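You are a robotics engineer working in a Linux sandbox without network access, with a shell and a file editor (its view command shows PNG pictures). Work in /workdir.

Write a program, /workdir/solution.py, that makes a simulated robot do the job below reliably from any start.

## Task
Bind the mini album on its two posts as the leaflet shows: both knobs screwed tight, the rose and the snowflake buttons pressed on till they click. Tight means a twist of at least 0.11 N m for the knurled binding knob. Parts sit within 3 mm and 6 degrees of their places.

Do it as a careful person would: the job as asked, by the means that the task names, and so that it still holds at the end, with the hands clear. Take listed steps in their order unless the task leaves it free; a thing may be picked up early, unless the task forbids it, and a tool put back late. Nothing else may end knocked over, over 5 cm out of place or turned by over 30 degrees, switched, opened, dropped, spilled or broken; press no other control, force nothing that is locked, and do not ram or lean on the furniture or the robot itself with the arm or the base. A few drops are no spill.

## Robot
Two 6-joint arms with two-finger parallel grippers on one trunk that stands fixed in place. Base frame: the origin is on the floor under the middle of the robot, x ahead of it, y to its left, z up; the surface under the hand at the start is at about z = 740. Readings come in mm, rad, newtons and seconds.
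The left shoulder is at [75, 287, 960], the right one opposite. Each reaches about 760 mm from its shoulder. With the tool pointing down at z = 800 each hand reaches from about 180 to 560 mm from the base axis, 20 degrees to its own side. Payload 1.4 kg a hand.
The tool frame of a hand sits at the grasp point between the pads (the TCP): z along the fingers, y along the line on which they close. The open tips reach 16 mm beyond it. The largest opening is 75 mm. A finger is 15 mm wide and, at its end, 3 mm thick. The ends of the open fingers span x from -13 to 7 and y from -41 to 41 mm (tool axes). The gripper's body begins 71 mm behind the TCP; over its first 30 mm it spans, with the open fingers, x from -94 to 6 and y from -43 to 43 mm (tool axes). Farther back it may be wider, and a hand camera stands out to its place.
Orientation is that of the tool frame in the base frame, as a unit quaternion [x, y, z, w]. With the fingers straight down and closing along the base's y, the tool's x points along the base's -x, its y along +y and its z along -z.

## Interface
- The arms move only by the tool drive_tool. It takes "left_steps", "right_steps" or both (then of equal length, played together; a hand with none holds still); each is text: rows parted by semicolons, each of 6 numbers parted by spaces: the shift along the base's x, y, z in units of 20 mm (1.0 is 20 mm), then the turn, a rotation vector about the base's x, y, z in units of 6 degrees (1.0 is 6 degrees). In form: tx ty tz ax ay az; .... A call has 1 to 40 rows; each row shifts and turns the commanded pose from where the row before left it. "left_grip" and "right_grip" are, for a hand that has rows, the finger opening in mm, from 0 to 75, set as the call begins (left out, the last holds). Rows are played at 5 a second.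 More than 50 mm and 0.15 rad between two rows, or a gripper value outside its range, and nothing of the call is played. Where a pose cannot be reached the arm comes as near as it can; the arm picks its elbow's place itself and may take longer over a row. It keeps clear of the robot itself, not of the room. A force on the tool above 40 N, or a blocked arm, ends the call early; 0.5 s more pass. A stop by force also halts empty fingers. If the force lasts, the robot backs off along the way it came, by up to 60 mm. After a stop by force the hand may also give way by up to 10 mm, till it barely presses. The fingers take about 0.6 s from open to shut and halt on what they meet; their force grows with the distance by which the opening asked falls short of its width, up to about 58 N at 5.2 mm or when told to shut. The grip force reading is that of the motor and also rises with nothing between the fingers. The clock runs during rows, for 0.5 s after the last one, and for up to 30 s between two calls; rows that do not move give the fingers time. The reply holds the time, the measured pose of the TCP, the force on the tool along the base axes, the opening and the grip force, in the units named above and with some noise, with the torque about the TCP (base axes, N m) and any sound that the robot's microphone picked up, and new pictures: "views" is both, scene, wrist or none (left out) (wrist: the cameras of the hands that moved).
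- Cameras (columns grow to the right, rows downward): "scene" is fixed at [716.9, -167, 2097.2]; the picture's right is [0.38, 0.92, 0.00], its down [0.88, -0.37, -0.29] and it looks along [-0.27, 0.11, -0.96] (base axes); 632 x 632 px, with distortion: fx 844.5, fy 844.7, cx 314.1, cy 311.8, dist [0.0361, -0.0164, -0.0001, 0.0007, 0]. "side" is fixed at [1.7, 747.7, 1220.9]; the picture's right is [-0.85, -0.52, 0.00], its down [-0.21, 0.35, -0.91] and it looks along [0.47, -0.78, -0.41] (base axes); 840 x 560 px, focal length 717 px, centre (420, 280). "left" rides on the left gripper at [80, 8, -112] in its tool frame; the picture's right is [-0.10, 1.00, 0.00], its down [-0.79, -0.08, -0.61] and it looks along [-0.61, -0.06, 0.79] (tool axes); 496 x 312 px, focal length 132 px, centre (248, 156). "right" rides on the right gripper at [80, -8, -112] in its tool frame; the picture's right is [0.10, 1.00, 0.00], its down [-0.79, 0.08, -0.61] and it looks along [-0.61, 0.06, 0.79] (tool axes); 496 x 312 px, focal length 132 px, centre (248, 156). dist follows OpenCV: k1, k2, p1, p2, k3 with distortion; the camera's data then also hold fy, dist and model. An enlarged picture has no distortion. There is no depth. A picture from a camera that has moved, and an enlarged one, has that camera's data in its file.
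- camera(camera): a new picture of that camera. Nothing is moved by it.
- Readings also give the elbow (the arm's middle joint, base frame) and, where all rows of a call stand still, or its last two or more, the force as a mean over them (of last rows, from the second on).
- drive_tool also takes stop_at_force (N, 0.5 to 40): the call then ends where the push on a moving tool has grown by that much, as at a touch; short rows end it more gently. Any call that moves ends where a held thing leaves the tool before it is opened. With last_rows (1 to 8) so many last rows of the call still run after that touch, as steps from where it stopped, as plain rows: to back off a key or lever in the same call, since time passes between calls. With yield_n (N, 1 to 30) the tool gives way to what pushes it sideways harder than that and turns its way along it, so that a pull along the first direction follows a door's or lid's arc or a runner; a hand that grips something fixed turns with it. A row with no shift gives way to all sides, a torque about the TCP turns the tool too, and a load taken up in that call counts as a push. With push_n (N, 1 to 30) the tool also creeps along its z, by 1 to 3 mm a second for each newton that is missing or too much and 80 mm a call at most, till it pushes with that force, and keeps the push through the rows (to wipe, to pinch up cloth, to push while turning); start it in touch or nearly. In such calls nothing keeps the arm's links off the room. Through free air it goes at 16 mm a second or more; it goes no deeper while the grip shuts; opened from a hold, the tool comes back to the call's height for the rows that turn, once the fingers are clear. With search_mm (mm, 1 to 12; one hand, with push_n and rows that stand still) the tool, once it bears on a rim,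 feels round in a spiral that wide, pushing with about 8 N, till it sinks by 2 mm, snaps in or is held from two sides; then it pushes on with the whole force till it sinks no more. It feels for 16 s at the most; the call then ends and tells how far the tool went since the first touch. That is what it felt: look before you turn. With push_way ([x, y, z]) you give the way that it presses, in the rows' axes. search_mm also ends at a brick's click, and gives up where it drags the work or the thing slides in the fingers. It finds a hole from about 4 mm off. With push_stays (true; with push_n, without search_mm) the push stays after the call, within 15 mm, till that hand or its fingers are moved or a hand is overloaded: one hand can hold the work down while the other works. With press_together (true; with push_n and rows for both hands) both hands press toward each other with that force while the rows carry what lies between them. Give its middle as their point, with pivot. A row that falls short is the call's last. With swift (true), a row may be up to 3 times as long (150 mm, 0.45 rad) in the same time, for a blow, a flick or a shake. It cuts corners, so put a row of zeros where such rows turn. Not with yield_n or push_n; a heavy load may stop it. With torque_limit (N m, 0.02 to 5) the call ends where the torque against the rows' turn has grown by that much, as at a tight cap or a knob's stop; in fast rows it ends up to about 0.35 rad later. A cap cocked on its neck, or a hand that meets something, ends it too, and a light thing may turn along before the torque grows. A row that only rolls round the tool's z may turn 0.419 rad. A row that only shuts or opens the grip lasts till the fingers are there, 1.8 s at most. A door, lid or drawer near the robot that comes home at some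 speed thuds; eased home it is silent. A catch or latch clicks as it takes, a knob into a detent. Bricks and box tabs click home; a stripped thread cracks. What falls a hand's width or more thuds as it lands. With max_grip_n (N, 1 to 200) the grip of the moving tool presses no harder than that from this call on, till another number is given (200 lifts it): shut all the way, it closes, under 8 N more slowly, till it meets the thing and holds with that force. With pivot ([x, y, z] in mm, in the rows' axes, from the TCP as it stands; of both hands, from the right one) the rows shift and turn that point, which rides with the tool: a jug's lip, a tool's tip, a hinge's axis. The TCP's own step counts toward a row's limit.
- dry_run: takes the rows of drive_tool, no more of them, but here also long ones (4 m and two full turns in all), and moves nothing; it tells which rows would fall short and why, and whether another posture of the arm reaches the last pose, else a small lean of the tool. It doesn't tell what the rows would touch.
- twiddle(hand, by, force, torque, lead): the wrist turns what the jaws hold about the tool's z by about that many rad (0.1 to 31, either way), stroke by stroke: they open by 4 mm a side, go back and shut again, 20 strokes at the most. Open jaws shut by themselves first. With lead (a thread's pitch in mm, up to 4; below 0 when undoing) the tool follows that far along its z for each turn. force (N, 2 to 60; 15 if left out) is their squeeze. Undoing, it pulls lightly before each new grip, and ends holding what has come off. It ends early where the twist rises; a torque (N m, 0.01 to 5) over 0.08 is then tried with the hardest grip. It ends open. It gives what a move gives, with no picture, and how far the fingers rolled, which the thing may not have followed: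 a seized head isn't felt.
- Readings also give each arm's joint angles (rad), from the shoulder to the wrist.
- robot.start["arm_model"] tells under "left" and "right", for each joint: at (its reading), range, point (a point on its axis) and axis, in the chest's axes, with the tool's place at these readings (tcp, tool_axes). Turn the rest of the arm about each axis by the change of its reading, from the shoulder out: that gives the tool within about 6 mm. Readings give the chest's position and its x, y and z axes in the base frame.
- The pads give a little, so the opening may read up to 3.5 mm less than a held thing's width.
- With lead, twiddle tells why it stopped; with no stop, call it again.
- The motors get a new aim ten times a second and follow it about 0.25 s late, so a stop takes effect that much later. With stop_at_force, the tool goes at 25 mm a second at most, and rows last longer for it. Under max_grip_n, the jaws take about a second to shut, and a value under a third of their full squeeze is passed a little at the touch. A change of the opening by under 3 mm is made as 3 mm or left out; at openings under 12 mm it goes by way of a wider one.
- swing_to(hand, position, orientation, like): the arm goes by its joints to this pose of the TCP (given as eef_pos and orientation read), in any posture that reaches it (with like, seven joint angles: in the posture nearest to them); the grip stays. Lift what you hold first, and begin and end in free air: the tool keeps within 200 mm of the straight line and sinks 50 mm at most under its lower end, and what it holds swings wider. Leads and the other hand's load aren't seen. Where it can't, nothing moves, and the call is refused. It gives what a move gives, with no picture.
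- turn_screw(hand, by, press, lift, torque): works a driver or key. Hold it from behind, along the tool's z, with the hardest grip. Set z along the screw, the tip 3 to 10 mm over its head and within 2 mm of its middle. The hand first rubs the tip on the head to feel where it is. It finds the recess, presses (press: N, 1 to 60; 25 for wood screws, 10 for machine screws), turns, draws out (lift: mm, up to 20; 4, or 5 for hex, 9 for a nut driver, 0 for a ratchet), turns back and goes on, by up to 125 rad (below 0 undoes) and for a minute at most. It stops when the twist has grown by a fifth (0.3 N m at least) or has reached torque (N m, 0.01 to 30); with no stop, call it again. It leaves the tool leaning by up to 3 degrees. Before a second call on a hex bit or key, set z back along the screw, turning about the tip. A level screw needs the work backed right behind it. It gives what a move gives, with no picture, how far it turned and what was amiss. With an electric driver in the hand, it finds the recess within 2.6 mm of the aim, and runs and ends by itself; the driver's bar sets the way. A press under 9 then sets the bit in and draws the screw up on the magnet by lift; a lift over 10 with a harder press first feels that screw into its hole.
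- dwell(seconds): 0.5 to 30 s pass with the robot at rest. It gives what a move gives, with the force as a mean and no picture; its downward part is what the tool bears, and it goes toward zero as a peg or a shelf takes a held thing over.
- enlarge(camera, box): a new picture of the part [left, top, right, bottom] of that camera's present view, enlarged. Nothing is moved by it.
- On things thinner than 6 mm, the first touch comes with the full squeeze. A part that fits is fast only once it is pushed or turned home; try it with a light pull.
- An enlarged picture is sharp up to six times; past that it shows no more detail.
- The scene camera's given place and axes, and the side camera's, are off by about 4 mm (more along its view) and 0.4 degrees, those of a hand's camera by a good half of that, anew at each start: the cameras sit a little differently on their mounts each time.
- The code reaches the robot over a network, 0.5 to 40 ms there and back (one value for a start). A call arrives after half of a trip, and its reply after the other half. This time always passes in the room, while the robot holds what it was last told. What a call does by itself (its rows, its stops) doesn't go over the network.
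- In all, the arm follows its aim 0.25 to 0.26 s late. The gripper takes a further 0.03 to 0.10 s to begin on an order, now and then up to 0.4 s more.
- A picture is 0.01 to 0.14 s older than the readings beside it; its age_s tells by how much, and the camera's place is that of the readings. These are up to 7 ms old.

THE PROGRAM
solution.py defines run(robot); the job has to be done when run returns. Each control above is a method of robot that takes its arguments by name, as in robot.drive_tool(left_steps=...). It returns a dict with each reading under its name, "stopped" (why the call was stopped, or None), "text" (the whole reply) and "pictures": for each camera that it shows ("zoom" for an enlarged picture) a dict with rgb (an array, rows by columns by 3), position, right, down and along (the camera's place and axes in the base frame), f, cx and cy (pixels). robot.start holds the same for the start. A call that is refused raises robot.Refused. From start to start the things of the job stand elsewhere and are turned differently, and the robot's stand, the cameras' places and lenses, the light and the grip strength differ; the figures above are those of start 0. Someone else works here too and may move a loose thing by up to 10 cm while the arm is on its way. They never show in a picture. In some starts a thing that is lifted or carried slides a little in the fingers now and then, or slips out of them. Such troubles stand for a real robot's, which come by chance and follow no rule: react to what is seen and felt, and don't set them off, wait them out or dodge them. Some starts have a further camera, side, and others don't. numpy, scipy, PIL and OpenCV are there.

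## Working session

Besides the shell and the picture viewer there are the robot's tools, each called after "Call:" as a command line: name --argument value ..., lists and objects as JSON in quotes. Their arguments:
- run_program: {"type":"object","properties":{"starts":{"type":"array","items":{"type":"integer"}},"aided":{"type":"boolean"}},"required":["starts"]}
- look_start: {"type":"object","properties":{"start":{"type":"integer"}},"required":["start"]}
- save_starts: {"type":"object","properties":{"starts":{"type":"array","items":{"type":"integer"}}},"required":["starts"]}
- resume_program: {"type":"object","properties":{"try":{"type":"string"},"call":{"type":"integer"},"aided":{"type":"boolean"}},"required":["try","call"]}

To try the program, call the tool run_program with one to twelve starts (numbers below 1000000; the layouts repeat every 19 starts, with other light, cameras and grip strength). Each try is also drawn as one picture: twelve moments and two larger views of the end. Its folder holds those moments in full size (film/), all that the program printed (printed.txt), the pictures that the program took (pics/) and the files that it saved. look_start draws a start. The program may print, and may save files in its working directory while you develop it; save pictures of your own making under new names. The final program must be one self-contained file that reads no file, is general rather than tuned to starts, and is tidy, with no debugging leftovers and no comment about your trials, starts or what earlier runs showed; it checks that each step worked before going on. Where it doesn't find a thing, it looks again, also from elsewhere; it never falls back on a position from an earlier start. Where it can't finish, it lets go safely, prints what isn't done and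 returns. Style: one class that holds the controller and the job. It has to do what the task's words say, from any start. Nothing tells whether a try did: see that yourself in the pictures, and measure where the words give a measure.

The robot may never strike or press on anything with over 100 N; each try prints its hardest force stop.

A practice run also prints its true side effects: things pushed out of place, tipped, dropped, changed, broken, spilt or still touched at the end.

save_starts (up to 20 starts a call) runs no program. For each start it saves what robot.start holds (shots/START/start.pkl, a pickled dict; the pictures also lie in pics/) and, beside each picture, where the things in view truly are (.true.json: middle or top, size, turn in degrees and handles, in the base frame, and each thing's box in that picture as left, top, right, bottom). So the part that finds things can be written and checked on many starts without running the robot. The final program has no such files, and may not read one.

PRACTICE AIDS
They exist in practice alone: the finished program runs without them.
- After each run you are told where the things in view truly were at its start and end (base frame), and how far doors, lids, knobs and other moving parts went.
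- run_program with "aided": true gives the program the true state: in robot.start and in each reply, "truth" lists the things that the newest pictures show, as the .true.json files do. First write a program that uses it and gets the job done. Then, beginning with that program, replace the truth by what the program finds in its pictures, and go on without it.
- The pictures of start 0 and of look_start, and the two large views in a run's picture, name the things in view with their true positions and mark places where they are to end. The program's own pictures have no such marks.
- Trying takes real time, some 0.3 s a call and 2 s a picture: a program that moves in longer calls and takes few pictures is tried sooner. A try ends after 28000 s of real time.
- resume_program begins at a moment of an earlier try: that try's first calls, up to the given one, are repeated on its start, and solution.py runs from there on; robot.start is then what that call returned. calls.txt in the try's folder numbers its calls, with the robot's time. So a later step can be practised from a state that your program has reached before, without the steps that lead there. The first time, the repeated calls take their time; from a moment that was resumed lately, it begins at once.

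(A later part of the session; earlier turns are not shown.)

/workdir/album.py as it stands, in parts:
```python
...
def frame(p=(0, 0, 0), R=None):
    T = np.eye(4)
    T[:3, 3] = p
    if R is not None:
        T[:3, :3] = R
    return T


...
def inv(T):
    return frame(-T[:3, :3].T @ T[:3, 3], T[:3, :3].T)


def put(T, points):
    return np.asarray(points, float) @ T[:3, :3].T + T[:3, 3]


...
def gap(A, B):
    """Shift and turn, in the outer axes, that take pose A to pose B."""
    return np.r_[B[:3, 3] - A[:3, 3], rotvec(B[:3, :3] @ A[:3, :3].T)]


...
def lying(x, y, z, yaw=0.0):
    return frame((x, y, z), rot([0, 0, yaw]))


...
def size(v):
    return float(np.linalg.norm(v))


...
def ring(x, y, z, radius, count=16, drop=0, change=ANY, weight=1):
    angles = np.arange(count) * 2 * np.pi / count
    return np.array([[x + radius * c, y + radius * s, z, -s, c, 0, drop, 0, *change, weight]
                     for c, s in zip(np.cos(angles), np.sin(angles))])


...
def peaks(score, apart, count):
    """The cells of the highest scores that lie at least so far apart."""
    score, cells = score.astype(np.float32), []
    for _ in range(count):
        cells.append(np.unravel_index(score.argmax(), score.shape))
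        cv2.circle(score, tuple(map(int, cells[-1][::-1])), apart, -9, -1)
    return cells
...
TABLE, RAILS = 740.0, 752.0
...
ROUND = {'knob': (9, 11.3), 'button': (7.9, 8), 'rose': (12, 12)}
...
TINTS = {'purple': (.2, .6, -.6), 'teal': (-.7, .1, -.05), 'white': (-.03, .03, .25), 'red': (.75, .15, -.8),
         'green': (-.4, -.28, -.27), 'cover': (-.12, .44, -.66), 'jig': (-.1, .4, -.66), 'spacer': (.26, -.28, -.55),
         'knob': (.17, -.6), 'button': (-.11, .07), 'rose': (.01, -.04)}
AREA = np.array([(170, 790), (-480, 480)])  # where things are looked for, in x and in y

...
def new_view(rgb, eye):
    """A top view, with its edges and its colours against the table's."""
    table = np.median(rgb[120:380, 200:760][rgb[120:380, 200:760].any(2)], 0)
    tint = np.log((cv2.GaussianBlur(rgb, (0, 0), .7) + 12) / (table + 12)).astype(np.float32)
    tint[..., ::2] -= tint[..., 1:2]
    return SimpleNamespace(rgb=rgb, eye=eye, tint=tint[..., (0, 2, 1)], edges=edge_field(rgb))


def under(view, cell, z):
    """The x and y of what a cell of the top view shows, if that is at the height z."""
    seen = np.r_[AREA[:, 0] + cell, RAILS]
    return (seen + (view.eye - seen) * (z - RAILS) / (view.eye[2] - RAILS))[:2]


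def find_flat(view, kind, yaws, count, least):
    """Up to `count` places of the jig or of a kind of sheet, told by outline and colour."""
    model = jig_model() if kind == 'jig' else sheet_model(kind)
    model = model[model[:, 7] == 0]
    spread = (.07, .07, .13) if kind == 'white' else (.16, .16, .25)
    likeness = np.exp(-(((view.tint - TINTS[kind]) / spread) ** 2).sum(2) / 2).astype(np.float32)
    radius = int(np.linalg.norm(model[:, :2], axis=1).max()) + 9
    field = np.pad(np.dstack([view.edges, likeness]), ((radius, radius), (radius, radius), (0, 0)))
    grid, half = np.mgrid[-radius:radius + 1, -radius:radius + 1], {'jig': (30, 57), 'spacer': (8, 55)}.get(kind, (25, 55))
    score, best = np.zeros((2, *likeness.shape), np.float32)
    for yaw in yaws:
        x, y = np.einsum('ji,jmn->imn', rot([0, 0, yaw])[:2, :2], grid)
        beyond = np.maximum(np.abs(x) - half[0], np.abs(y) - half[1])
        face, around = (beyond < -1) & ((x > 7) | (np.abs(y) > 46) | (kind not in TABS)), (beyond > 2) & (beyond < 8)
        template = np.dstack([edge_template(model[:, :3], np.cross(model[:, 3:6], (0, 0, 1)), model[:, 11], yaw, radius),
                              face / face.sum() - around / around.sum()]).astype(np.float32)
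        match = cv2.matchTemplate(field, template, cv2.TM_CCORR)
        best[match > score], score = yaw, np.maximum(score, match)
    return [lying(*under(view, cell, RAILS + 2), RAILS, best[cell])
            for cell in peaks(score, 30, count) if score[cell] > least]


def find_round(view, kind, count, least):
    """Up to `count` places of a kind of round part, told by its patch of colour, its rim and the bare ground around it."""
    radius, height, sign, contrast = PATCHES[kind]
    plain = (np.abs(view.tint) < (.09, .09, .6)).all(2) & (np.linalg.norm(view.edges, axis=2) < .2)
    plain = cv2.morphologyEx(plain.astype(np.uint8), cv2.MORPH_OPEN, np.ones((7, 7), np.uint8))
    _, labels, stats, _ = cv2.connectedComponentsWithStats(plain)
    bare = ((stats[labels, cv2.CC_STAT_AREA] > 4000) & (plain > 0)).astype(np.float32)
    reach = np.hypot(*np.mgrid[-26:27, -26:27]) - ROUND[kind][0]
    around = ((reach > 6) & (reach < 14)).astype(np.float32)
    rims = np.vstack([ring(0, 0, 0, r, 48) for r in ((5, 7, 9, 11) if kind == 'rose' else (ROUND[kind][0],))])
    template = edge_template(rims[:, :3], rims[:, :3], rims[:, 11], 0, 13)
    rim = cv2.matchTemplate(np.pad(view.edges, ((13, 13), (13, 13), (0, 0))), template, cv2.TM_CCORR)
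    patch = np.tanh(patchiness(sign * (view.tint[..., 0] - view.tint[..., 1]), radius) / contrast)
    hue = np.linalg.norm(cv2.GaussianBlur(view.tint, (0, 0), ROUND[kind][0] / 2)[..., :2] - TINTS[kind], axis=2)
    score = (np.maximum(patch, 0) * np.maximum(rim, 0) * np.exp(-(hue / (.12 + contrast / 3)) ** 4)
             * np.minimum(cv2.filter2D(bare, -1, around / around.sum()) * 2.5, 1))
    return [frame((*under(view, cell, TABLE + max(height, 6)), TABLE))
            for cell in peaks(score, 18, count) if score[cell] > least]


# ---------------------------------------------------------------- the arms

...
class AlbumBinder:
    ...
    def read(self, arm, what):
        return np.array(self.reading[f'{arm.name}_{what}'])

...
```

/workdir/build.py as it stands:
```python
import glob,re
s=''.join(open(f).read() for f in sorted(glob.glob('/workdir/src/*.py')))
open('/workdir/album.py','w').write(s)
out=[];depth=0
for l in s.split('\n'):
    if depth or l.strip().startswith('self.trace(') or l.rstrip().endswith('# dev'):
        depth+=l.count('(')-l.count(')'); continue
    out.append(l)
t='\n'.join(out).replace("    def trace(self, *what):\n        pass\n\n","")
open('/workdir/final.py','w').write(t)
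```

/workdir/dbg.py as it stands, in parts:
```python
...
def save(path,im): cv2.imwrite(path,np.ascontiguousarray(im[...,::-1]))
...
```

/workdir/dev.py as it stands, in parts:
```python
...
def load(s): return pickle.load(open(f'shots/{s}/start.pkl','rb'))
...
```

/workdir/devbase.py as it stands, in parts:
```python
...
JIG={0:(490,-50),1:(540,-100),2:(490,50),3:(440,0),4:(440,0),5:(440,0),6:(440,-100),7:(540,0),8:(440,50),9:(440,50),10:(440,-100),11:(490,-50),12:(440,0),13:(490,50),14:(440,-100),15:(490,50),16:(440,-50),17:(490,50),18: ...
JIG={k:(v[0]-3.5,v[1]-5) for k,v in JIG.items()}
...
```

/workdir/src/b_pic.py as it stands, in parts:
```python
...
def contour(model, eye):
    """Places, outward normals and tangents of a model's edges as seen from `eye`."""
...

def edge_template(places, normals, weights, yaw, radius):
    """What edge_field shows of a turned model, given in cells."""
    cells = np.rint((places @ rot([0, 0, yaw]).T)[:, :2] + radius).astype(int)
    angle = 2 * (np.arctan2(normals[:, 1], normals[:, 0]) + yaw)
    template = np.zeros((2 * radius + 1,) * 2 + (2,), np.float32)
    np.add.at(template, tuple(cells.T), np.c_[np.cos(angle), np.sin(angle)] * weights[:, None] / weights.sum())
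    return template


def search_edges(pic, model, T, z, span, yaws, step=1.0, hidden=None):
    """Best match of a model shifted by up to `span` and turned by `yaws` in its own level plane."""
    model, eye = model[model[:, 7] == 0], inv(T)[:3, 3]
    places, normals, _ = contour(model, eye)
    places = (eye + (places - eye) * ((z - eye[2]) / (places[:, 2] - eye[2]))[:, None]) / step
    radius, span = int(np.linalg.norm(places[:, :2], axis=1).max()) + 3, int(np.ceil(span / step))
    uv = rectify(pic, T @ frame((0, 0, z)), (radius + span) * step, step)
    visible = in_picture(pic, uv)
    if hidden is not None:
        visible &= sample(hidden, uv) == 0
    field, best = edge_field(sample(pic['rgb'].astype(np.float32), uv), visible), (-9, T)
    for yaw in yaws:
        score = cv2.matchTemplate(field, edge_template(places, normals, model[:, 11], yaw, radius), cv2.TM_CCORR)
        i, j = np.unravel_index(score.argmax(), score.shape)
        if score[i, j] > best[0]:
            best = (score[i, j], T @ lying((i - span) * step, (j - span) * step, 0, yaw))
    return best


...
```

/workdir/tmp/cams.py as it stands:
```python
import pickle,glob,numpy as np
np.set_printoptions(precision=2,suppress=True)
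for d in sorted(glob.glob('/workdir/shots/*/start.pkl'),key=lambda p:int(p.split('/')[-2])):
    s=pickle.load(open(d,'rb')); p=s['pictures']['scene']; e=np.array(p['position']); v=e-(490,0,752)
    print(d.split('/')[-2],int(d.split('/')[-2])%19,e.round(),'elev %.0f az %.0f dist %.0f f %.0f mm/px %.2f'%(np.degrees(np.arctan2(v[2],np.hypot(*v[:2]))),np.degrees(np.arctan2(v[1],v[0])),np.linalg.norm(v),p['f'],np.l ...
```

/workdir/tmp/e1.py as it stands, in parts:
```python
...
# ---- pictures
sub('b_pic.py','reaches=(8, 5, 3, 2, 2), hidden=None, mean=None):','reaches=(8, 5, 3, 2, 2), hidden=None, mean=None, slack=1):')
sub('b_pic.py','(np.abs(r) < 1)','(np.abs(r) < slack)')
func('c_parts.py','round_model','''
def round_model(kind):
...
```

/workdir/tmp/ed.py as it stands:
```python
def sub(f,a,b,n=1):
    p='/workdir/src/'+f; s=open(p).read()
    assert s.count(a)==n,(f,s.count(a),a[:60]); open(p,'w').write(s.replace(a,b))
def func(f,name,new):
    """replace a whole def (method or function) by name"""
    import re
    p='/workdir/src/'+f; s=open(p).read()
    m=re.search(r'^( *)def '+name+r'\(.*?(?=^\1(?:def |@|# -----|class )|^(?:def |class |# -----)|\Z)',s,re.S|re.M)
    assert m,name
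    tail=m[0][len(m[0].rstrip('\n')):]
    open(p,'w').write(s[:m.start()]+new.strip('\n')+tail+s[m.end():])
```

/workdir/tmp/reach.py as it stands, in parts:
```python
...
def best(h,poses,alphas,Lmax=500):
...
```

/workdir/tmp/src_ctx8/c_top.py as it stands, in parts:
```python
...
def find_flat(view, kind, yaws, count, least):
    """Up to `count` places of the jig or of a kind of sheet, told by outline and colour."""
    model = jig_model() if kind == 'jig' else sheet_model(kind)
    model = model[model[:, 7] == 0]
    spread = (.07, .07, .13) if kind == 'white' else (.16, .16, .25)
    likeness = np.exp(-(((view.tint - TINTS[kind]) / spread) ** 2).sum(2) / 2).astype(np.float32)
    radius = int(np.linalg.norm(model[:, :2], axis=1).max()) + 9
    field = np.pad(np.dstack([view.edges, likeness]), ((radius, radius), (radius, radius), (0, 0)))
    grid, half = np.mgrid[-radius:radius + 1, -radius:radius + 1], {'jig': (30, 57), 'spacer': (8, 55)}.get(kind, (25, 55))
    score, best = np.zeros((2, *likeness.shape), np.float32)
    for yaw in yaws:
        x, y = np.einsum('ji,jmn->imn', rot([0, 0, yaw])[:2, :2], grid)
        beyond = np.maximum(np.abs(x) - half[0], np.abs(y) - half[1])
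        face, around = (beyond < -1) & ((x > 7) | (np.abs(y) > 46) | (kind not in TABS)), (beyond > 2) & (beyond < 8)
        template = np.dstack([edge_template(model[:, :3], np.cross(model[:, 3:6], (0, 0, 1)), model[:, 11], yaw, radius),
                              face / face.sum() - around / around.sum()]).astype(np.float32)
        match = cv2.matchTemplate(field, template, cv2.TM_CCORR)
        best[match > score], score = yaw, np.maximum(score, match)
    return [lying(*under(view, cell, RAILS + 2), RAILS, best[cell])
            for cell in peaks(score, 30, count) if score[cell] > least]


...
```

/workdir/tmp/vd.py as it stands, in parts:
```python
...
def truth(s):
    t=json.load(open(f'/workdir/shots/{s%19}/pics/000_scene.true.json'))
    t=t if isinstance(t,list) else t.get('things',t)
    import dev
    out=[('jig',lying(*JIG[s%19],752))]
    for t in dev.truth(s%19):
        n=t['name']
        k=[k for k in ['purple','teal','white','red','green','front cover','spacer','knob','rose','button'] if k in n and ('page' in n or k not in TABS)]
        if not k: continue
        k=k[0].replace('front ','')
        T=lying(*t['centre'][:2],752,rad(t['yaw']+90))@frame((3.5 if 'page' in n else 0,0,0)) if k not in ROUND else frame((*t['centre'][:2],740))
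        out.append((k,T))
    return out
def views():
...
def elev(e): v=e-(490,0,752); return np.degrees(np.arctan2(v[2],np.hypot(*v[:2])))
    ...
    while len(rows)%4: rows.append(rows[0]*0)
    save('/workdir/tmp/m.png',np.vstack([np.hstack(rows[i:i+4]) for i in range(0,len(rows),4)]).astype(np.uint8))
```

```bash
cd /workdir/tmp && python - <<'E'
import re
s=open('vd.py').read()
a=s.index("    t=json.load(open(f'/workdir/shots/{s%19}"); b=s.index("        n=t['name']")
s=s[:a]+'''    things={}
    for f in glob.glob(f'/workdir/shots/{s%19}/pics/*.true.json'):
        t=json.load(open(f)); t=t if isinstance(t,list) else t.get('things',t)
        for x in t:
            if 'centre' in x: things[(x['name'],tuple(x['centre']))]=x
    out=[('jig',lying(*JIG[s%19],752))]
    for t in things.values():
'''+s[b:]
open('vd.py','w').write(s)
E
python -c "
from vd import *
print([len(truth(s)) for s in range(19)])"
python - <<'E'
import sys; sys.path.insert(0,'/workdir/tmp')
from ed import *
sub('b_pic.py','''def edge_template(places, normals, weights, yaw, radius):''','''def flattened(model, eye, z):
    """The places and normals of a model's edges as they seem from `eye` to lie at the height z, and their weights."""
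    model = model[model[:, 7] == 0]
    places, normals, _ = contour(model, eye)
    return eye + (places - eye) * ((z - eye[2]) / (places[:, 2] - eye[2]))[:, None], normals, model[:, 11]


def edge_template(places, normals, weights, yaw, radius):''')
sub('b_pic.py','''    model, eye = model[model[:, 7] == 0], inv(T)[:3, 3]
    places, normals, _ = contour(model, eye)
    places = (eye + (places - eye) * ((z - eye[2]) / (places[:, 2] - eye[2]))[:, None]) / step
    radius, span = int(np.linalg.norm(places[:, :2], axis=1).max()) + 3,''','''    places, normals, weights = flattened(model, inv(T)[:3, 3], z)
    radius, span = int(np.linalg.norm(places[:, :2], axis=1).max() / step) + 3,''')
sub('b_pic.py',"edge_template(places, normals, model[:, 11], yaw, radius)","edge_template(places / step, normals, weights, yaw, radius)")
sub('c_top.py',"    model = model[model[:, 7] == 0]\n","")
sub('c_top.py',"np.linalg.norm(model[:, :2], axis=1).max()) + 9","np.linalg.norm(model[:, :2], axis=1).max()) + (25 if kind == 'jig' else 9)")
sub('c_top.py','''        template = np.dstack([edge_template(model[:, :3], np.cross(model[:, 3:6], (0, 0, 1)), model[:, 11], yaw, radius),
''','''        edges = flattened(model, put(inv(lying(*AREA.mean(1), RAILS, yaw)), view.eye), 2)
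        template = np.dstack([edge_template(*edges, yaw, radius),
''')
E
cd /workdir && python build.py && cd tmp && time python vr.py knob,button,rose
```

```text
[17, 17, 17, 17, 17, 17, 17, 17, 17, 17, 17, 17, 17, 17, 17, 17, 17, 17, 17]
 59 el34 | kno 0.25/0.47 | but 0.50/0.08 | ros 0.48/0.07
 59 el34 | kno 0.24/0.03 | but miss/0.06 | ros miss/0.06
 40 el37 | kno 0.15/0.00 | but miss/0.48 | ros 0.49/0.09
 40 el37 | kno 0.15/0.07 | but miss/0.39 | ros miss/0.10
 12 el37 | kno 0.58/0.13 | but 0.27/0.03 | ros 0.55/0.03
 58 el51 | kno 0.52/0.14 | but 0.38/0.15 | ros 0.47/0.10
  8 el57 | kno 0.66/0.04 | but 0.45/0.21 | ros 0.53/0.12
 46 el59 | kno 0.64/0.16 | but 0.43/0.12 | ros 0.51/0.13
 66 el64 | kno 0.61/0.21 | but 0.33/0.06 | ros 0.45/0.04
  9 el65 | kno 0.63/0.05 | but 0.41/0.08 | ros 0.47/0.04
  2 el67 | kno 0.57/0.05 | but 0.63/0.10 | ros 0.49/0.07
 45 el70 | kno 0.67/0.21 | but 0.52/0.06 | ros 0.48/0.06
 73 el70 | kno 0.65/0.22 | but 0.29/0.05 | ros 0.47/0.07
 68 el75 | kno 0.65/0.10 | but 0.40/0.08 | ros 0.38/0.09
 48 el75 | kno 0.67/0.06 | but 0.49/0.06 | ros 0.28/0.08
 41 el76 | kno 0.67/0.29 | but 0.52/0.04 | ros 0.40/0.09
 72 el77 | kno 0.63/0.10 | but 0.43/0.06 | ros 0.48/0.07
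 75 el78 | kno 0.71/0.14 | but 0.47/0.11 | ros 0.52/0.08
 33 el78 | kno 0.70/0.21 | but 0.50/0.08 | ros 0.47/0.05
 44 el79 | kno 0.68/0.22 | but 0.43/0.06 | ros 0.46/0.07
 69 el79 | kno 0.63/0.16 | but 0.49/0.06 | ros 0.50/0.07
 70 el79 | kno 0.66/0.13 | but 0.51/0.05 | ros 0.17/0.09
 70 el79 | kno miss/0.10 | but 0.50/0.03 | ros 0.18/0.07
 24 el79 | kno 0.71/0.07 | but 0.53/0.09 | ros 0.46/0.06
 26 el79 | kno 0.69/0.09 | but 0.55/0.01 | ros 0.52/0.07
 55 el79 | kno 0.69/0.03 | but 0.47/0.11 | ros 0.52/0.08
 74 el79 | kno 0.70/0.04 | but 0.51/0.11 | ros 0.52/0.11
 20 el81 | kno 0.66/0.19 | but 0.56/0.08 | ros 0.53/0.05
 37 el81 | kno 0.66/0.05 | but 0.51/0.08 | ros 0.52/0.06
 62 el82 | kno 0.68/0.13 | but 0.49/0.06 | ros 0.53/0.06
 38 el82 | kno 0.65/0.06 | but 0.58/0.13 | ros 0.53/0.07
 61 el83 | kno 0.60/0.07 | but 0.49/0.09 | ros 0.50/0.07
 35 el83 | kno 0.69/0.10 | but 0.58/0.02 | ros 0.47/0.08
 29 el84 | kno 0.62/0.06 | but 0.57/0.09 | ros 0.49/0.05
 22 el86 | kno 0.71/0.06 | but 0.60/0.02 | ros 0.51/0.06
 52 el86 | kno 0.65/0.19 | but 0.48/0.04 | ros 0.44/0.07
 39 el87 | kno 0.61/0.17 | but 0.44/0.07 | ros 0.50/0.09
real	0m37.569s
user	1m1.621s
sys	0m6.517s
```

Call:
save_starts --starts '[117,118,119,120,121,122,123,124,125,126,127,128,129,130,131,132,133,134,135,136]'

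```text
shots/117: start.pkl, pics/000_scene.true.json, pics/000_right.true.json, pics/000_left.true.json, pics/000_side.true.json
shots/118: start.pkl, pics/000_scene.true.json, pics/000_right.true.json, pics/000_left.true.json, pics/000_side.true.json
shots/119: start.pkl, pics/000_scene.true.json, pics/000_right.true.json, pics/000_left.true.json, pics/000_side.true.json
shots/120: start.pkl, pics/000_scene.true.json, pics/000_right.true.json, pics/000_left.true.json, pics/000_side.true.json
shots/121: start.pkl, pics/000_scene.true.json, pics/000_right.true.json, pics/000_left.true.json, pics/000_side.true.json
shots/122: start.pkl, pics/000_scene.true.json, pics/000_right.true.json, pics/000_left.true.json, pics/000_side.true.json
shots/123: start.pkl, pics/000_scene.true.json, pics/000_right.true.json, pics/000_left.true.json, pics/000_side.true.json
shots/124: start.pkl, pics/000_scene.true.json, pics/000_right.true.json, pics/000_left.true.json, pics/000_side.true.json
shots/125: start.pkl, pics/000_scene.true.json, pics/000_right.true.json, pics/000_left.true.json, pics/000_side.true.json
shots/126: start.pkl, pics/000_scene.true.json, pics/000_right.true.json, pics/000_left.true.json, pics/000_side.true.json
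shots/127: start.pkl, pics/000_scene.true.json, pics/000_right.true.json, pics/000_left.true.json, pics/000_side.true.json
shots/128: start.pkl, pics/000_scene.true.json, pics/000_right.true.json, pics/000_left.true.json, pics/000_side.true.json
shots/129: start.pkl, pics/000_scene.true.json, pics/000_right.true.json, pics/000_left.true.json, pics/000_side.true.json
shots/130: start.pkl, pics/000_scene.true.json, pics/000_right.true.json, pics/000_left.true.json, pics/000_side.true.json
shots/131: start.pkl, pics/000_scene.true.json, pics/000_right.true.json, pics/000_left.true.json, pics/000_side.true.json
shots/132: start.pkl, pics/000_scene.true.json, pics/000_right.true.json, pics/000_left.true.json, pics/000_side.true.json
shots/133: start.pkl, pics/000_scene.true.json, pics/000_right.true.json, pics/000_left.true.json, pics/000_side.true.json
shots/134: start.pkl, pics/000_scene.true.json, pics/000_right.true.json, pics/000_left.true.json, pics/000_side.true.json
shots/135: start.pkl, pics/000_scene.true.json, pics/000_right.true.json, pics/000_left.true.json, pics/000_side.true.json
shots/136: start.pkl, pics/000_scene.true.json, pics/000_right.true.json, pics/000_left.true.json, pics/000_side.true.json
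```

Call:
save_starts --starts '[137,138,139,140,141,142,143,144,145,146,147,148,149,150,151,152,153,154,155,156]'

```text
shots/137: start.pkl, pics/000_scene.true.json, pics/000_right.true.json, pics/000_left.true.json, pics/000_side.true.json
shots/138: start.pkl, pics/000_scene.true.json, pics/000_right.true.json, pics/000_left.true.json, pics/000_side.true.json
shots/139: start.pkl, pics/000_scene.true.json, pics/000_right.true.json, pics/000_left.true.json, pics/000_side.true.json
shots/140: start.pkl, pics/000_scene.true.json, pics/000_right.true.json, pics/000_left.true.json, pics/000_side.true.json
shots/141: start.pkl, pics/000_scene.true.json, pics/000_right.true.json, pics/000_left.true.json, pics/000_side.true.json
shots/142: start.pkl, pics/000_scene.true.json, pics/000_right.true.json, pics/000_left.true.json, pics/000_side.true.json
shots/143: start.pkl, pics/000_scene.true.json, pics/000_right.true.json, pics/000_left.true.json, pics/000_side.true.json
shots/144: start.pkl, pics/000_scene.true.json, pics/000_right.true.json, pics/000_left.true.json, pics/000_side.true.json
shots/145: start.pkl, pics/000_scene.true.json, pics/000_right.true.json, pics/000_left.true.json, pics/000_side.true.json
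shots/146: start.pkl, pics/000_scene.true.json, pics/000_right.true.json, pics/000_left.true.json, pics/000_side.true.json
shots/147: start.pkl, pics/000_scene.true.json, pics/000_right.true.json, pics/000_left.true.json, pics/000_side.true.json
shots/148: start.pkl, pics/000_scene.true.json, pics/000_right.true.json, pics/000_left.true.json, pics/000_side.true.json
shots/149: start.pkl, pics/000_scene.true.json, pics/000_right.true.json, pics/000_left.true.json, pics/000_side.true.json
shots/150: start.pkl, pics/000_scene.true.json, pics/000_right.true.json, pics/000_left.true.json, pics/000_side.true.json
shots/151: start.pkl, pics/000_scene.true.json, pics/000_right.true.json, pics/000_left.true.json, pics/000_side.true.json
shots/152: start.pkl, pics/000_scene.true.json, pics/000_right.true.json, pics/000_left.true.json, pics/000_side.true.json
shots/153: start.pkl, pics/000_scene.true.json, pics/000_right.true.json, pics/000_left.true.json, pics/000_side.true.json
shots/154: start.pkl, pics/000_scene.true.json, pics/000_right.true.json, pics/000_left.true.json, pics/000_side.true.json
shots/155: start.pkl, pics/000_scene.true.json, pics/000_right.true.json, pics/000_left.true.json, pics/000_side.true.json
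shots/156: start.pkl, pics/000_scene.true.json, pics/000_right.true.json, pics/000_left.true.json, pics/000_side.true.json
```

Call:
save_starts --starts '[157,158,159,160,161,162,163,164,165,166,167,168,169,170,171,172,173,174,175,176]'

```text
shots/157: start.pkl, pics/000_scene.true.json, pics/000_right.true.json, pics/000_left.true.json, pics/000_side.true.json
shots/158: start.pkl, pics/000_scene.true.json, pics/000_right.true.json, pics/000_left.true.json, pics/000_side.true.json
shots/159: start.pkl, pics/000_scene.true.json, pics/000_right.true.json, pics/000_left.true.json, pics/000_side.true.json
shots/160: start.pkl, pics/000_scene.true.json, pics/000_right.true.json, pics/000_left.true.json, pics/000_side.true.json
shots/161: start.pkl, pics/000_scene.true.json, pics/000_right.true.json, pics/000_left.true.json, pics/000_side.true.json
shots/162: start.pkl, pics/000_scene.true.json, pics/000_right.true.json, pics/000_left.true.json, pics/000_side.true.json
shots/163: start.pkl, pics/000_scene.true.json, pics/000_right.true.json, pics/000_left.true.json, pics/000_side.true.json
shots/164: start.pkl, pics/000_scene.true.json, pics/000_right.true.json, pics/000_left.true.json, pics/000_side.true.json
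shots/165: start.pkl, pics/000_scene.true.json, pics/000_right.true.json, pics/000_left.true.json, pics/000_side.true.json
shots/166: start.pkl, pics/000_scene.true.json, pics/000_right.true.json, pics/000_left.true.json, pics/000_side.true.json
shots/167: start.pkl, pics/000_scene.true.json, pics/000_right.true.json, pics/000_left.true.json, pics/000_side.true.json
shots/168: start.pkl, pics/000_scene.true.json, pics/000_right.true.json, pics/000_left.true.json, pics/000_side.true.json
shots/169: start.pkl, pics/000_scene.true.json, pics/000_right.true.json, pics/000_left.true.json, pics/000_side.true.json
shots/170: start.pkl, pics/000_scene.true.json, pics/000_right.true.json, pics/000_left.true.json, pics/000_side.true.json
shots/171: start.pkl, pics/000_scene.true.json, pics/000_right.true.json, pics/000_left.true.json, pics/000_side.true.json
shots/172: start.pkl, pics/000_scene.true.json, pics/000_right.true.json, pics/000_left.true.json, pics/000_side.true.json
shots/173: start.pkl, pics/000_scene.true.json, pics/000_right.true.json, pics/000_left.true.json, pics/000_side.true.json
shots/174: start.pkl, pics/000_scene.true.json, pics/000_right.true.json, pics/000_left.true.json, pics/000_side.true.json
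shots/175: start.pkl, pics/000_scene.true.json, pics/000_right.true.json, pics/000_left.true.json, pics/000_side.true.json
shots/176: start.pkl, pics/000_scene.true.json, pics/000_right.true.json, pics/000_left.true.json, pics/000_side.true.json
```

```bash
cd /workdir && python tmp/cams.py | awk '{for(i=1;i<=NF;i++) if($i=="elev") e=$(i+1); if (e<56 || $NF=="False") print}'; python tmp/cams.py | wc -l
```

```text
12 12 [ 228. -733. 1346.] elev 37 az -110 dist 979 f 714 mm/px 1.37 (632, 632) True
58 1 [ 605. -618. 1540.] elev 51 az -79 dist 1008 f 572 mm/px 1.76 (632, 632) True
59 2 [ 154.  808. 1364.] elev 35 az 113 dist 1067 f 775 mm/px 1.38 (632, 632) True
107 12 [  59. -672. 1361.] elev 37 az -123 dist 1004 f 762 mm/px 1.32 (632, 632) True
112 17 [ 433. -634. 1591.] elev 53 az -95 dist 1053 f 730 mm/px 1.44 (632, 632) True
115 1 [ 699.  742. 1379.] elev 39 az 74 dist 993 f 796 mm/px 1.25 (632, 632) True
116 2 [ 507. -631. 1647.] elev 55 az -88 dist 1095 f 773 mm/px 1.42 (632, 632) True
122 8 [ 524. -969. 1557.] elev 40 az -88 dist 1260 f 844 mm/px 1.49 (632, 632) True
123 9 [ 448. -662. 1401.] elev 44 az -94 dist 928 f 770 mm/px 1.21 (632, 632) True
126 12 [ 203. -676. 1425.] elev 43 az -113 dist 997 f 747 mm/px 1.33 (632, 632) True
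136 3 [ 610.  620. 1515.] elev 50 az 79 dist 991 f 683 mm/px 1.45 (632, 632) True
137 4 [ 440.  665. 1507.] elev 49 az 94 dist 1007 f 688 mm/px 1.46 (632, 632) True
142 9 [ 508. -539. 1532.] elev 55 az -88 dist 949 f 785 mm/px 1.21 (632, 632) True
143 10 [ 176. -802. 1361.] elev 35 az -111 dist 1055 f 806 mm/px 1.31 (632, 632) True
152 0 [ 150.  734. 1366.] elev 37 az 115 dist 1016 f 733 mm/px 1.39 (632, 632) True
160 8 [ 519. -553. 1525.] elev 54 az -87 dist 951 f 597 mm/px 1.59 (632, 632) True
164 12 [ 107. -956. 1616.] elev 40 az -112 dist 1344 f 844 mm/px 1.59 (632, 632) True
165 13 [ 493. -657. 1583.] elev 52 az -90 dist 1060 f 767 mm/px 1.38 (632, 632) True
99
```

```bash
cd /workdir && python - <<'E'
import sys; sys.path.insert(0,'/workdir/tmp')
from ed import *
func('c_top.py','under','''def at_height(view, image, z):
    """An image of the top view's kind, with each cell showing what is over it at the height z."""
    scale = (view.eye[2] - RAILS) / (view.eye[2] - z)
    warp = np.c_[np.eye(2) * scale, (view.eye[:2] - AREA[:, 0])[::-1] * (1 - scale)]
    return cv2.warpAffine(image, warp, image.shape[1::-1], flags=cv2.INTER_LINEAR | cv2.WARP_INVERSE_MAP)
''')
sub('c_top.py',"""    field = np.pad(np.dstack([view.edges, likeness]), ((radius""","""    field = np.pad(at_height(view, np.dstack([view.edges, likeness]), RAILS + 2), ((radius""")
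sub('c_top.py',"""    return [lying(*under(view, cell, RAILS + 2), RAILS, best[cell])
            for cell in peaks(score, 30, count) if score[cell] > least]""","""    return [lying(*AREA[:, 0] + cell, RAILS, best[cell]) for cell in peaks(score, 30, count) if score[cell] > least]""")
func('c_top.py','find_round','''def find_round(view, kind, count, least):
    """Up to `count` places of a kind of round part, told by its rims, its colour and the bare ground around it."""
    radius, height = ROUND[kind]
    plain = (np.abs(view.tint) < (.09, .09, .6)).all(2) & (np.linalg.norm(view.edges, axis=2) < .2)
    plain = cv2.morphologyEx(plain.astype(np.uint8), cv2.MORPH_OPEN, np.ones((7, 7), np.uint8))
    _, labels, stats, _ = cv2.connectedComponentsWithStats(plain)
    bare = ((stats[labels, cv2.CC_STAT_AREA] > 4000) & (plain > 0)).astype(np.float32)
    reach = np.hypot(*np.mgrid[-26:27, -26:27]) - radius
    around = ((reach > 6) & (reach < 14)).astype(np.float32)
    alone = np.minimum(cv2.filter2D(at_height(view, bare, TABLE + height / 2), -1, around / around.sum()) * 2.5, 1)
    rim = 0
    for z, r in RIMS[kind]:
        circle = ring(0, 0, 0, r, 48)
        field = np.pad(at_height(view, view.edges, TABLE + z), ((13, 13), (13, 13), (0, 0)))
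        rim += cv2.matchTemplate(field, edge_template(circle[:, :3], circle[:, :3], circle[:, 11], 0, 13), cv2.TM_CCORR)
    tint = cv2.GaussianBlur(at_height(view, view.tint, TABLE + height * .6), (0, 0), radius / 2)
    hue = np.linalg.norm((tint - TINTS[kind]) / SPREADS[kind], axis=2)
    score = np.maximum(rim / len(RIMS[kind]), 0) * np.exp(-hue ** 4) * alone
    DEBUG.update(rim=rim / len(RIMS[kind]), tint=tint, alone=alone)  # dev
    return [frame((*AREA[:, 0] + cell, TABLE)) for cell in peaks(score, 18, count) if score[cell] > least]
''')
sub('c_parts.py',"""'knob': (.17, -.6), 'button': (-.11, .07), 'rose': (.01, -.04)}
""","""'knob': (.17, -.6, -.5), 'button': (-.11, .07, 0), 'rose': (.01, -.04, -.3)}
SPREADS = {'knob': (.3, .35, 2), 'button': (.17, .17, 2), 'rose': (.15, .15, 2)}
# The circles that a round part shows from above, each as its height and its radius.
RIMS = {'knob': [(0, 9), (11, 9)], 'button': [(0, 7.9), (8, 7.9)], 'rose': [(5, 11), (7, 9), (9, 7), (11, 5)]}
DEBUG = {}  # dev
""")
E
python build.py; cat > tmp/vq.py <<'E'
from vd import *
import album, multiprocessing as mp
cv2.setNumThreads(1)
def allviews():
    V=[v for v in views() if v[0] not in (40,59)]
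    for s,f in [(40,'028_start40/d003'),(59,'031_start59/d003')]:
        V.append((s,cv2.imread(f'/workdir/runs/{f}_view.jpg')[...,::-1].astype(np.float32),np.array(json.load(open(f'/workdir/runs/{f.split("/")[0]}/pics/000_scene.json'))['position'])))
    return V
def scored(f,*a):
    got={}
    def pk(score,apart,count):
        c=peaks(score,apart,count); got['s']=[score[x] for x in c]; got['c']=c; return c
    album.peaks=pk
    r=f(*a); return list(zip(got['s'],r,got['c']))
def one(v):
    s,rgb,eye=v; V=new_view(rgb,eye); tr=truth(s); out=[]
    for k in ROUND:
        n=sum(kk==k for kk,_ in tr)
        for sc,P,c in scored(find_round,V,k,n+3,-9):
            d,kk=min((size(gap(T,P)[:2]),kk) for kk,T in tr if kk in ROUND)
            out.append((k,kk if d<30 else '-',s,elev(eye),sc,DEBUG['rim'][c],DEBUG['alone'][c],*DEBUG['tint'][c],d,P[0,3],P[1,3]))
    return out
if __name__=='__main__':
    with mp.Pool(2) as p: R=sum(p.map(one,allviews()),[])
    for k in ROUND:
        T=[r for r in R if r[0]==k and r[1]==k]; A=np.array([r[4:11] for r in T]); print(k,len(T),'score rim alone tint d')
        for q in (0,10,50,90,100): print('   ',q,np.percentile(A,q,0))
        for r in sorted(T,key=lambda r:r[4])[:5]: print('   true ',r[2],np.array(r[3:]))
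        for r in sorted([r for r in R if r[0]==k and r[1]!=k],key=lambda r:-r[4])[:6]: print('   false',r[1],r[2],np.array(r[3:]))
E
cd tmp; time python vq.py
```

```text
knob 69 score rim alone tint d
    0 [ 0.24  0.25  0.88  0.09 -0.77 -0.52  1.  ]
    10 [ 0.6   0.61  1.    0.11 -0.73 -0.38  2.24]
    50 [ 0.71  0.71  1.    0.14 -0.67 -0.26  7.  ]
    90 [ 0.79  0.8   1.    0.17 -0.58 -0.18 12.1 ]
    100 [ 0.85  0.86  1.    0.18 -0.5  -0.11 21.1 ]
   true  59 [  34.99    0.24    0.25    1.      0.14   -0.5    -0.52    2.24  369.   -262.  ]
   true  59 [  34.99    0.49    0.58    0.88    0.17   -0.73   -0.23   21.1   373.   -282.  ]
   true  12 [  37.35    0.53    0.54    1.      0.17   -0.72   -0.27    7.    310.   -312.  ]
   true  12 [  37.35    0.54    0.57    1.      0.18   -0.76   -0.29    8.06  540.   -310.  ]
   true  59 [ 34.99   0.56   0.57   1.     0.17  -0.74  -0.24  12.17 339.    66.  ]
   false - 45 [ 70.2    0.62   0.62   1.     0.14  -0.65   0.05 351.12 409.   401.  ]
   false - 66 [ 64.79   0.6    0.61   1.     0.11  -0.63   0.04 479.51 319.   450.  ]
   false - 68 [ 75.38   0.56   0.58   1.     0.09  -0.62   0.08 411.08 359.   359.  ]
   false - 73 [ 70.21   0.56   0.57   1.     0.12  -0.61   0.07 369.39 318.   352.  ]
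   false - 41 [ 76.24   0.55   0.63   0.9    0.14  -0.65   0.1  349.01 314.   408.  ]
   false - 52 [ 86.59   0.55   0.59   1.     0.12  -0.75  -0.03 515.26 300.   322.  ]
button 70 score rim alone tint d
    0 [ 0.19  0.2   0.95 -0.16  0.03 -0.23  1.  ]
    10 [ 0.45  0.46  1.   -0.13  0.07 -0.05  2.21]
    50 [ 0.59  0.59  1.   -0.11  0.08  0.06  7.14]
    90 [ 0.76  0.76  1.   -0.08  0.1   0.16 14.06]
    100 [ 0.82  0.82  1.   -0.06  0.11  0.22 20.88]
   true  59 [  34.99    0.19    0.2     1.     -0.07    0.03   -0.23    3.    631.   -198.  ]
   true  59 [  34.99    0.19    0.2     1.     -0.06    0.03   -0.17    2.24  451.   -247.  ]
   true  12 [  37.35    0.25    0.25    1.     -0.1     0.09   -0.05   11.4   243.   -252.  ]
   true  73 [  70.21    0.4     0.4     1.     -0.11    0.09    0.1     5.83  505.   -331.  ]
   true  66 [  64.79    0.43    0.43    1.     -0.13    0.09    0.     10.    540.   -238.  ]
   false - 74 [ 79.78   0.31   0.32   1.    -0.04   0.05   0.18 171.94 407.   253.  ]
   false - 40 [ 37.2    0.3    0.34   0.89  -0.09   0.05   0.18  81.3  330.   159.  ]
   false - 20 [ 81.36   0.28   0.45   0.66  -0.04   0.03   0.19 133.33 475.     8.  ]
   false - 58 [ 51.42   0.28   0.34   0.87  -0.03   0.04   0.19 112.58 461.    99.  ]
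   false - 38 [ 82.51   0.27   0.31   0.88  -0.05   0.08   0.2  246.22 344.   171.  ]
   false - 55 [ 79.75   0.27   0.31   0.91  -0.04   0.06   0.19 175.39 411.   256.  ]
rose 35 score rim alone tint d
    0 [ 0.24  0.24  0.98 -0.01 -0.08 -0.47  1.  ]
    10 [ 0.47  0.47  1.   -0.   -0.08 -0.4   1.65]
    50 [ 0.51  0.51  1.    0.01 -0.06 -0.33  7.  ]
    90 [ 0.57  0.57  1.    0.02 -0.04 -0.25 13.02]
    100 [ 0.59  0.59  1.    0.02 -0.   -0.23 22.02]
   true  59 [  34.99    0.24    0.24    1.      0.     -0.     -0.47    7.07  309.   -211.  ]
   true  24 [ 79.68   0.45   0.45   1.     0.02  -0.08  -0.41   2.   256.    19.  ]
   true  33 [  78.84    0.46    0.47    1.      0.02   -0.08   -0.38    3.16  330.   -387.  ]
   true  9 [ 65.52   0.46   0.46   1.     0.    -0.07  -0.3   12.08 276.   -17.  ]
   true  35 [ 83.86   0.47   0.47   1.     0.01  -0.05  -0.3    6.08 295.   -16.  ]
   false - 58 [ 51.42   0.41   0.41   1.     0.04  -0.08  -0.34  89.14 415.    -1.  ]
   false - 68 [ 75.38   0.4    0.41   1.     0.07  -0.06  -0.14 482.1  322.   428.  ]
   false - 52 [ 86.59   0.39   0.4    1.    -0.    -0.1   -0.14 157.11 557.    20.  ]
   false - 58 [ 51.42   0.37   0.37   1.    -0.    -0.08  -0.4  121.15 651.    -2.  ]
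   false - 48 [ 75.57   0.37   0.43   0.93   0.09  -0.07  -0.22 472.02 270.   386.  ]
   false - 68 [ 75.38   0.36   0.39   1.     0.04  -0.11  -0.18 261.47 301.   201.  ]
real	0m40.829s
user	1m6.181s
sys	0m4.539s
```

```bash
cd /workdir && python - <<'E'
import sys; sys.path.insert(0,'/workdir/tmp')
from ed import *
sub('c_top.py',"peaks(score, 18, count)","peaks(score, 25, count)")
E
python build.py; cd tmp; python - <<'E'
s=open('vq.py').read()
s=s.replace("d,P[0,3],P[1,3]))","d,P[0,3],P[1,3],cv2.getRectSubPix(at_height(V,rgb,747),(72,72),(float(c[1]),float(c[0])))))")
s=s.replace("np.array(r[3:])","np.array(r[3:-1])")
s=s.replace("    for k in ROUND:\n        T=","    ims=[]\n    for k in ROUND:\n        T=")
s+='''        ims.append(np.hstack([r[-1] for r in sorted(T,key=lambda r:r[4])[:5]+sorted([r for r in R if r[0]==k and r[1]!=k],key=lambda r:-r[4])[:12]]))
    save('m.png',np.vstack(ims).astype(np.uint8))
'''
open('vq.py','w').write(s)
E
python vq.py | grep -E "true|^[a-z]"
```

```text
knob 68 score rim alone tint d
   true  59 [  34.99    0.49    0.58    0.88    0.17   -0.73   -0.23   21.1   373.   -282.  ]
   true  12 [  37.35    0.53    0.54    1.      0.17   -0.72   -0.27    7.    310.   -312.  ]
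   true  12 [  37.35    0.54    0.57    1.      0.18   -0.76   -0.29    8.06  540.   -310.  ]
   true  59 [ 34.99   0.56   0.57   1.     0.17  -0.74  -0.24  12.17 339.    66.  ]
   true  39 [  87.4     0.59    0.6     1.      0.17   -0.71   -0.28    7.62  367.   -294.  ]
button 68 score rim alone tint d
   true  12 [  37.35    0.25    0.25    1.     -0.1     0.09   -0.05   11.4   243.   -252.  ]
   true  73 [  70.21    0.4     0.4     1.     -0.11    0.09    0.1     5.83  505.   -331.  ]
   true  66 [  64.79    0.43    0.43    1.     -0.13    0.09    0.     10.    540.   -238.  ]
   true  72 [  77.62    0.43    0.43    1.     -0.11    0.08    0.02    6.    345.   -227.  ]
   true  58 [  51.42    0.45    0.45    1.     -0.1     0.09    0.04    5.    413.   -243.  ]
rose 34 score rim alone tint d
   true  24 [ 79.68   0.45   0.45   1.     0.02  -0.08  -0.41   2.   256.    19.  ]
   true  33 [  78.84    0.46    0.47    1.      0.02   -0.08   -0.38    3.16  330.   -387.  ]
   true  9 [ 65.52   0.46   0.46   1.     0.    -0.07  -0.3   12.08 276.   -17.  ]
   true  35 [ 83.86   0.47   0.47   1.     0.01  -0.05  -0.3    6.08 295.   -16.  ]
   true  44 [  79.06    0.47    0.47    1.     -0.     -0.08   -0.35    1.    267.   -303.  ]
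```

View /workdir/tmp/m.png

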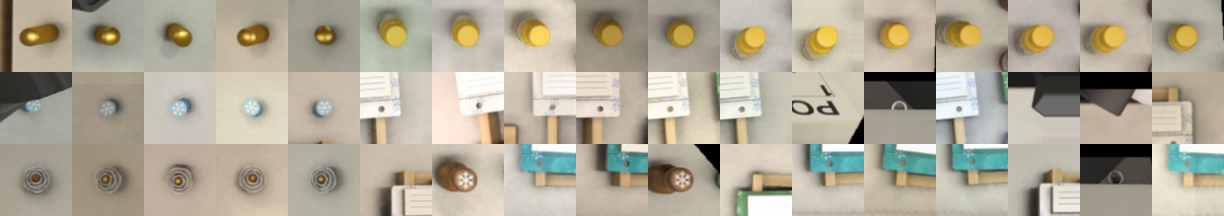

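```bash
cd /workdir && python - <<'E'
import sys; sys.path.insert(0,'/workdir/tmp')
from ed import *
sub('c_top.py','''    rim = 0
    for z, r in RIMS[kind]:
        circle = ring(0, 0, 0, r, 48)
        field = np.pad(at_height(view, view.edges, TABLE + z), ((13, 13), (13, 13), (0, 0)))
        rim += cv2.matchTemplate(field, edge_template(circle[:, :3], circle[:, :3], circle[:, 11], 0, 13), cv2.TM_CCORR)
''','''    quarters = 0
    for z, r in RIMS[kind]:
        field = np.pad(at_height(view, view.edges, TABLE + z), ((13, 13), (13, 13), (0, 0)))
        quarters += np.array([cv2.matchTemplate(field, edge_template(arc[:, :3], arc[:, :3], arc[:, 11], 0, 13), cv2.TM_CCORR)
                              for arc in np.split(ring(0, 0, 0, r, 48), 4)])
    rim = np.maximum(quarters / len(RIMS[kind]), 0).prod(0) ** .25
''')
sub('c_top.py',"np.maximum(rim / len(RIMS[kind]), 0) * np.exp","rim * np.exp")
sub('c_top.py',"rim=rim / len(RIMS[kind])","rim=rim")
sub('c_parts.py',"""(.17, -.6, -.5), 'button': (-.11, .07, 0), 'rose': (.01, -.04, -.3)}
SPREADS = {'knob': (.3, .35, 2), 'button': (.17, .17, 2), 'rose': (.15, .15, 2)}""","""(.14, -.66, -.33), 'button': (-.11, .08, .03), 'rose': (.01, -.05, -.34)}
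SPREADS = {'knob': (.15, .3, .3), 'button': (.085, .1, .35), 'rose': (.06, .1, .25)}""")
E
python build.py; cd tmp; python vq.py
```

```text
knob 68 score rim alone tint d
    0 [ 0.48  0.53  0.88  0.1  -0.77 -0.46  1.  ]
    10 [ 0.61  0.62  1.    0.11 -0.73 -0.36  2.24]
    50 [ 0.68  0.71  1.    0.14 -0.67 -0.26  6.85]
    90 [ 0.77  0.79  1.    0.17 -0.59 -0.2  12.11]
    100 [ 0.8   0.86  1.    0.18 -0.53 -0.15 21.1 ]
   true  59 [  34.99    0.48    0.57    0.88    0.17   -0.73   -0.23   21.1   373.   -282.  ]
   true  12 [  37.35    0.52    0.53    1.      0.17   -0.72   -0.27    7.    310.   -312.  ]
   true  59 [ 34.99   0.52   0.55   1.     0.17  -0.74  -0.24  12.17 339.    66.  ]
   true  12 [  37.35    0.54    0.56    1.      0.18   -0.76   -0.29    8.06  540.   -310.  ]
   true  39 [  87.4     0.57    0.58    1.      0.17   -0.71   -0.28    7.62  367.   -294.  ]
   false - 52 [ 86.59   0.17   0.56   1.     0.12  -0.74  -0.03 516.26 300.   323.  ]
   false - 39 [ 87.4    0.16   0.5    1.     0.14  -0.74  -0.03 254.66 397.   315.  ]
   false - 72 [ 77.62   0.14   0.57   1.     0.11  -0.72  -0.02 421.   347.   453.  ]
   false - 48 [ 75.57   0.13   0.39   1.     0.14  -0.71  -0.02 403.27 306.   316.  ]
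   false - 24 [ 79.68   0.11   0.26   0.64   0.13  -0.82  -0.16 395.14 286.   415.  ]
   false - 22 [ 86.03   0.11   0.23   0.48   0.14  -0.76  -0.25 357.74 294.   416.  ]
button 68 score rim alone tint d
    0 [ 0.21  0.22  0.95 -0.16  0.06 -0.1   0.  ]
    10 [ 0.39  0.4   1.   -0.13  0.07 -0.04  2.17]
    50 [ 0.58  0.58  1.   -0.11  0.08  0.06  7.91]
    90 [ 0.71  0.76  1.   -0.09  0.1   0.17 14.32]
    100 [ 0.78  0.82  1.   -0.08  0.11  0.22 20.88]
   true  12 [  37.35    0.21    0.22    1.     -0.1     0.09   -0.07   11.18  243.   -253.  ]
   true  40 [  37.2     0.28    0.35    1.     -0.15    0.11   -0.1    15.26  439.   -237.  ]
   true  40 [  37.2     0.3     0.36    1.     -0.16    0.11   -0.06   15.26  618.   -187.  ]
   true  73 [  70.21    0.34    0.34    1.     -0.11    0.09    0.1     5.83  505.   -331.  ]
   true  59 [  34.99    0.34    0.39    1.     -0.15    0.1    -0.04   20.22  455.   -265.  ]
   false - 40 [ 37.2    0.27   0.33   0.89  -0.09   0.05   0.18  81.3  330.   159.  ]
   false - 2 [ 67.64   0.18   0.23   0.94  -0.06   0.08   0.13 179.63 322.   257.  ]
   false - 61 [ 83.61   0.17   0.36   0.62  -0.06   0.06   0.18 166.23 367.   193.  ]
   false - 38 [ 82.51   0.16   0.3    0.87  -0.05   0.08   0.19 246.45 343.   171.  ]
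   false - 9 [ 65.52   0.16   0.29   0.76  -0.06   0.07   0.19 299.32 366.   259.  ]
   false - 8 [ 57.26   0.14   0.21   1.    -0.05   0.06   0.14 260.07 320.   264.  ]
rose 34 score rim alone tint d
    0 [ 0.44  0.45  0.98 -0.01 -0.08 -0.45  1.  ]
    10 [ 0.46  0.47  1.   -0.   -0.08 -0.4   1.59]
    50 [ 0.5   0.51  1.    0.01 -0.06 -0.32  6.66]
    90 [ 0.55  0.57  1.    0.02 -0.04 -0.25 13.03]
    100 [ 0.58  0.59  1.    0.02 -0.   -0.23 22.02]
   true  24 [ 79.68   0.44   0.45   1.     0.02  -0.08  -0.41   2.   256.    19.  ]
   true  33 [  78.84    0.46    0.46    1.      0.02   -0.08   -0.38    3.61  331.   -387.  ]
   true  9 [ 65.52   0.46   0.46   1.     0.    -0.07  -0.3   12.08 276.   -17.  ]
   true  44 [  79.06    0.46    0.47    1.     -0.     -0.08   -0.35    1.    267.   -303.  ]
   true  29 [ 84.75   0.46   0.47   1.     0.01  -0.08  -0.39   2.24 273.   -84.  ]
   false - 58 [ 51.42   0.3    0.33   1.     0.04  -0.08  -0.34  89.14 415.    -1.  ]
   false - 58 [ 51.42   0.27   0.3    1.     0.    -0.1   -0.41 122.15 651.    -1.  ]
   false - 46 [ 59.6    0.26   0.26   1.     0.02  -0.07  -0.29 165.08 275.   161.  ]
   false - 8 [ 57.26   0.25   0.26   1.     0.03  -0.08  -0.32 161.91 276.   158.  ]
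   false - 75 [ 78.65   0.21   0.25   1.     0.     0.    -0.25 384.01 750.   314.  ]
   false - 48 [ 75.57   0.21   0.3    0.78  -0.01  -0.01  -0.29 372.2  654.   116.  ]
```

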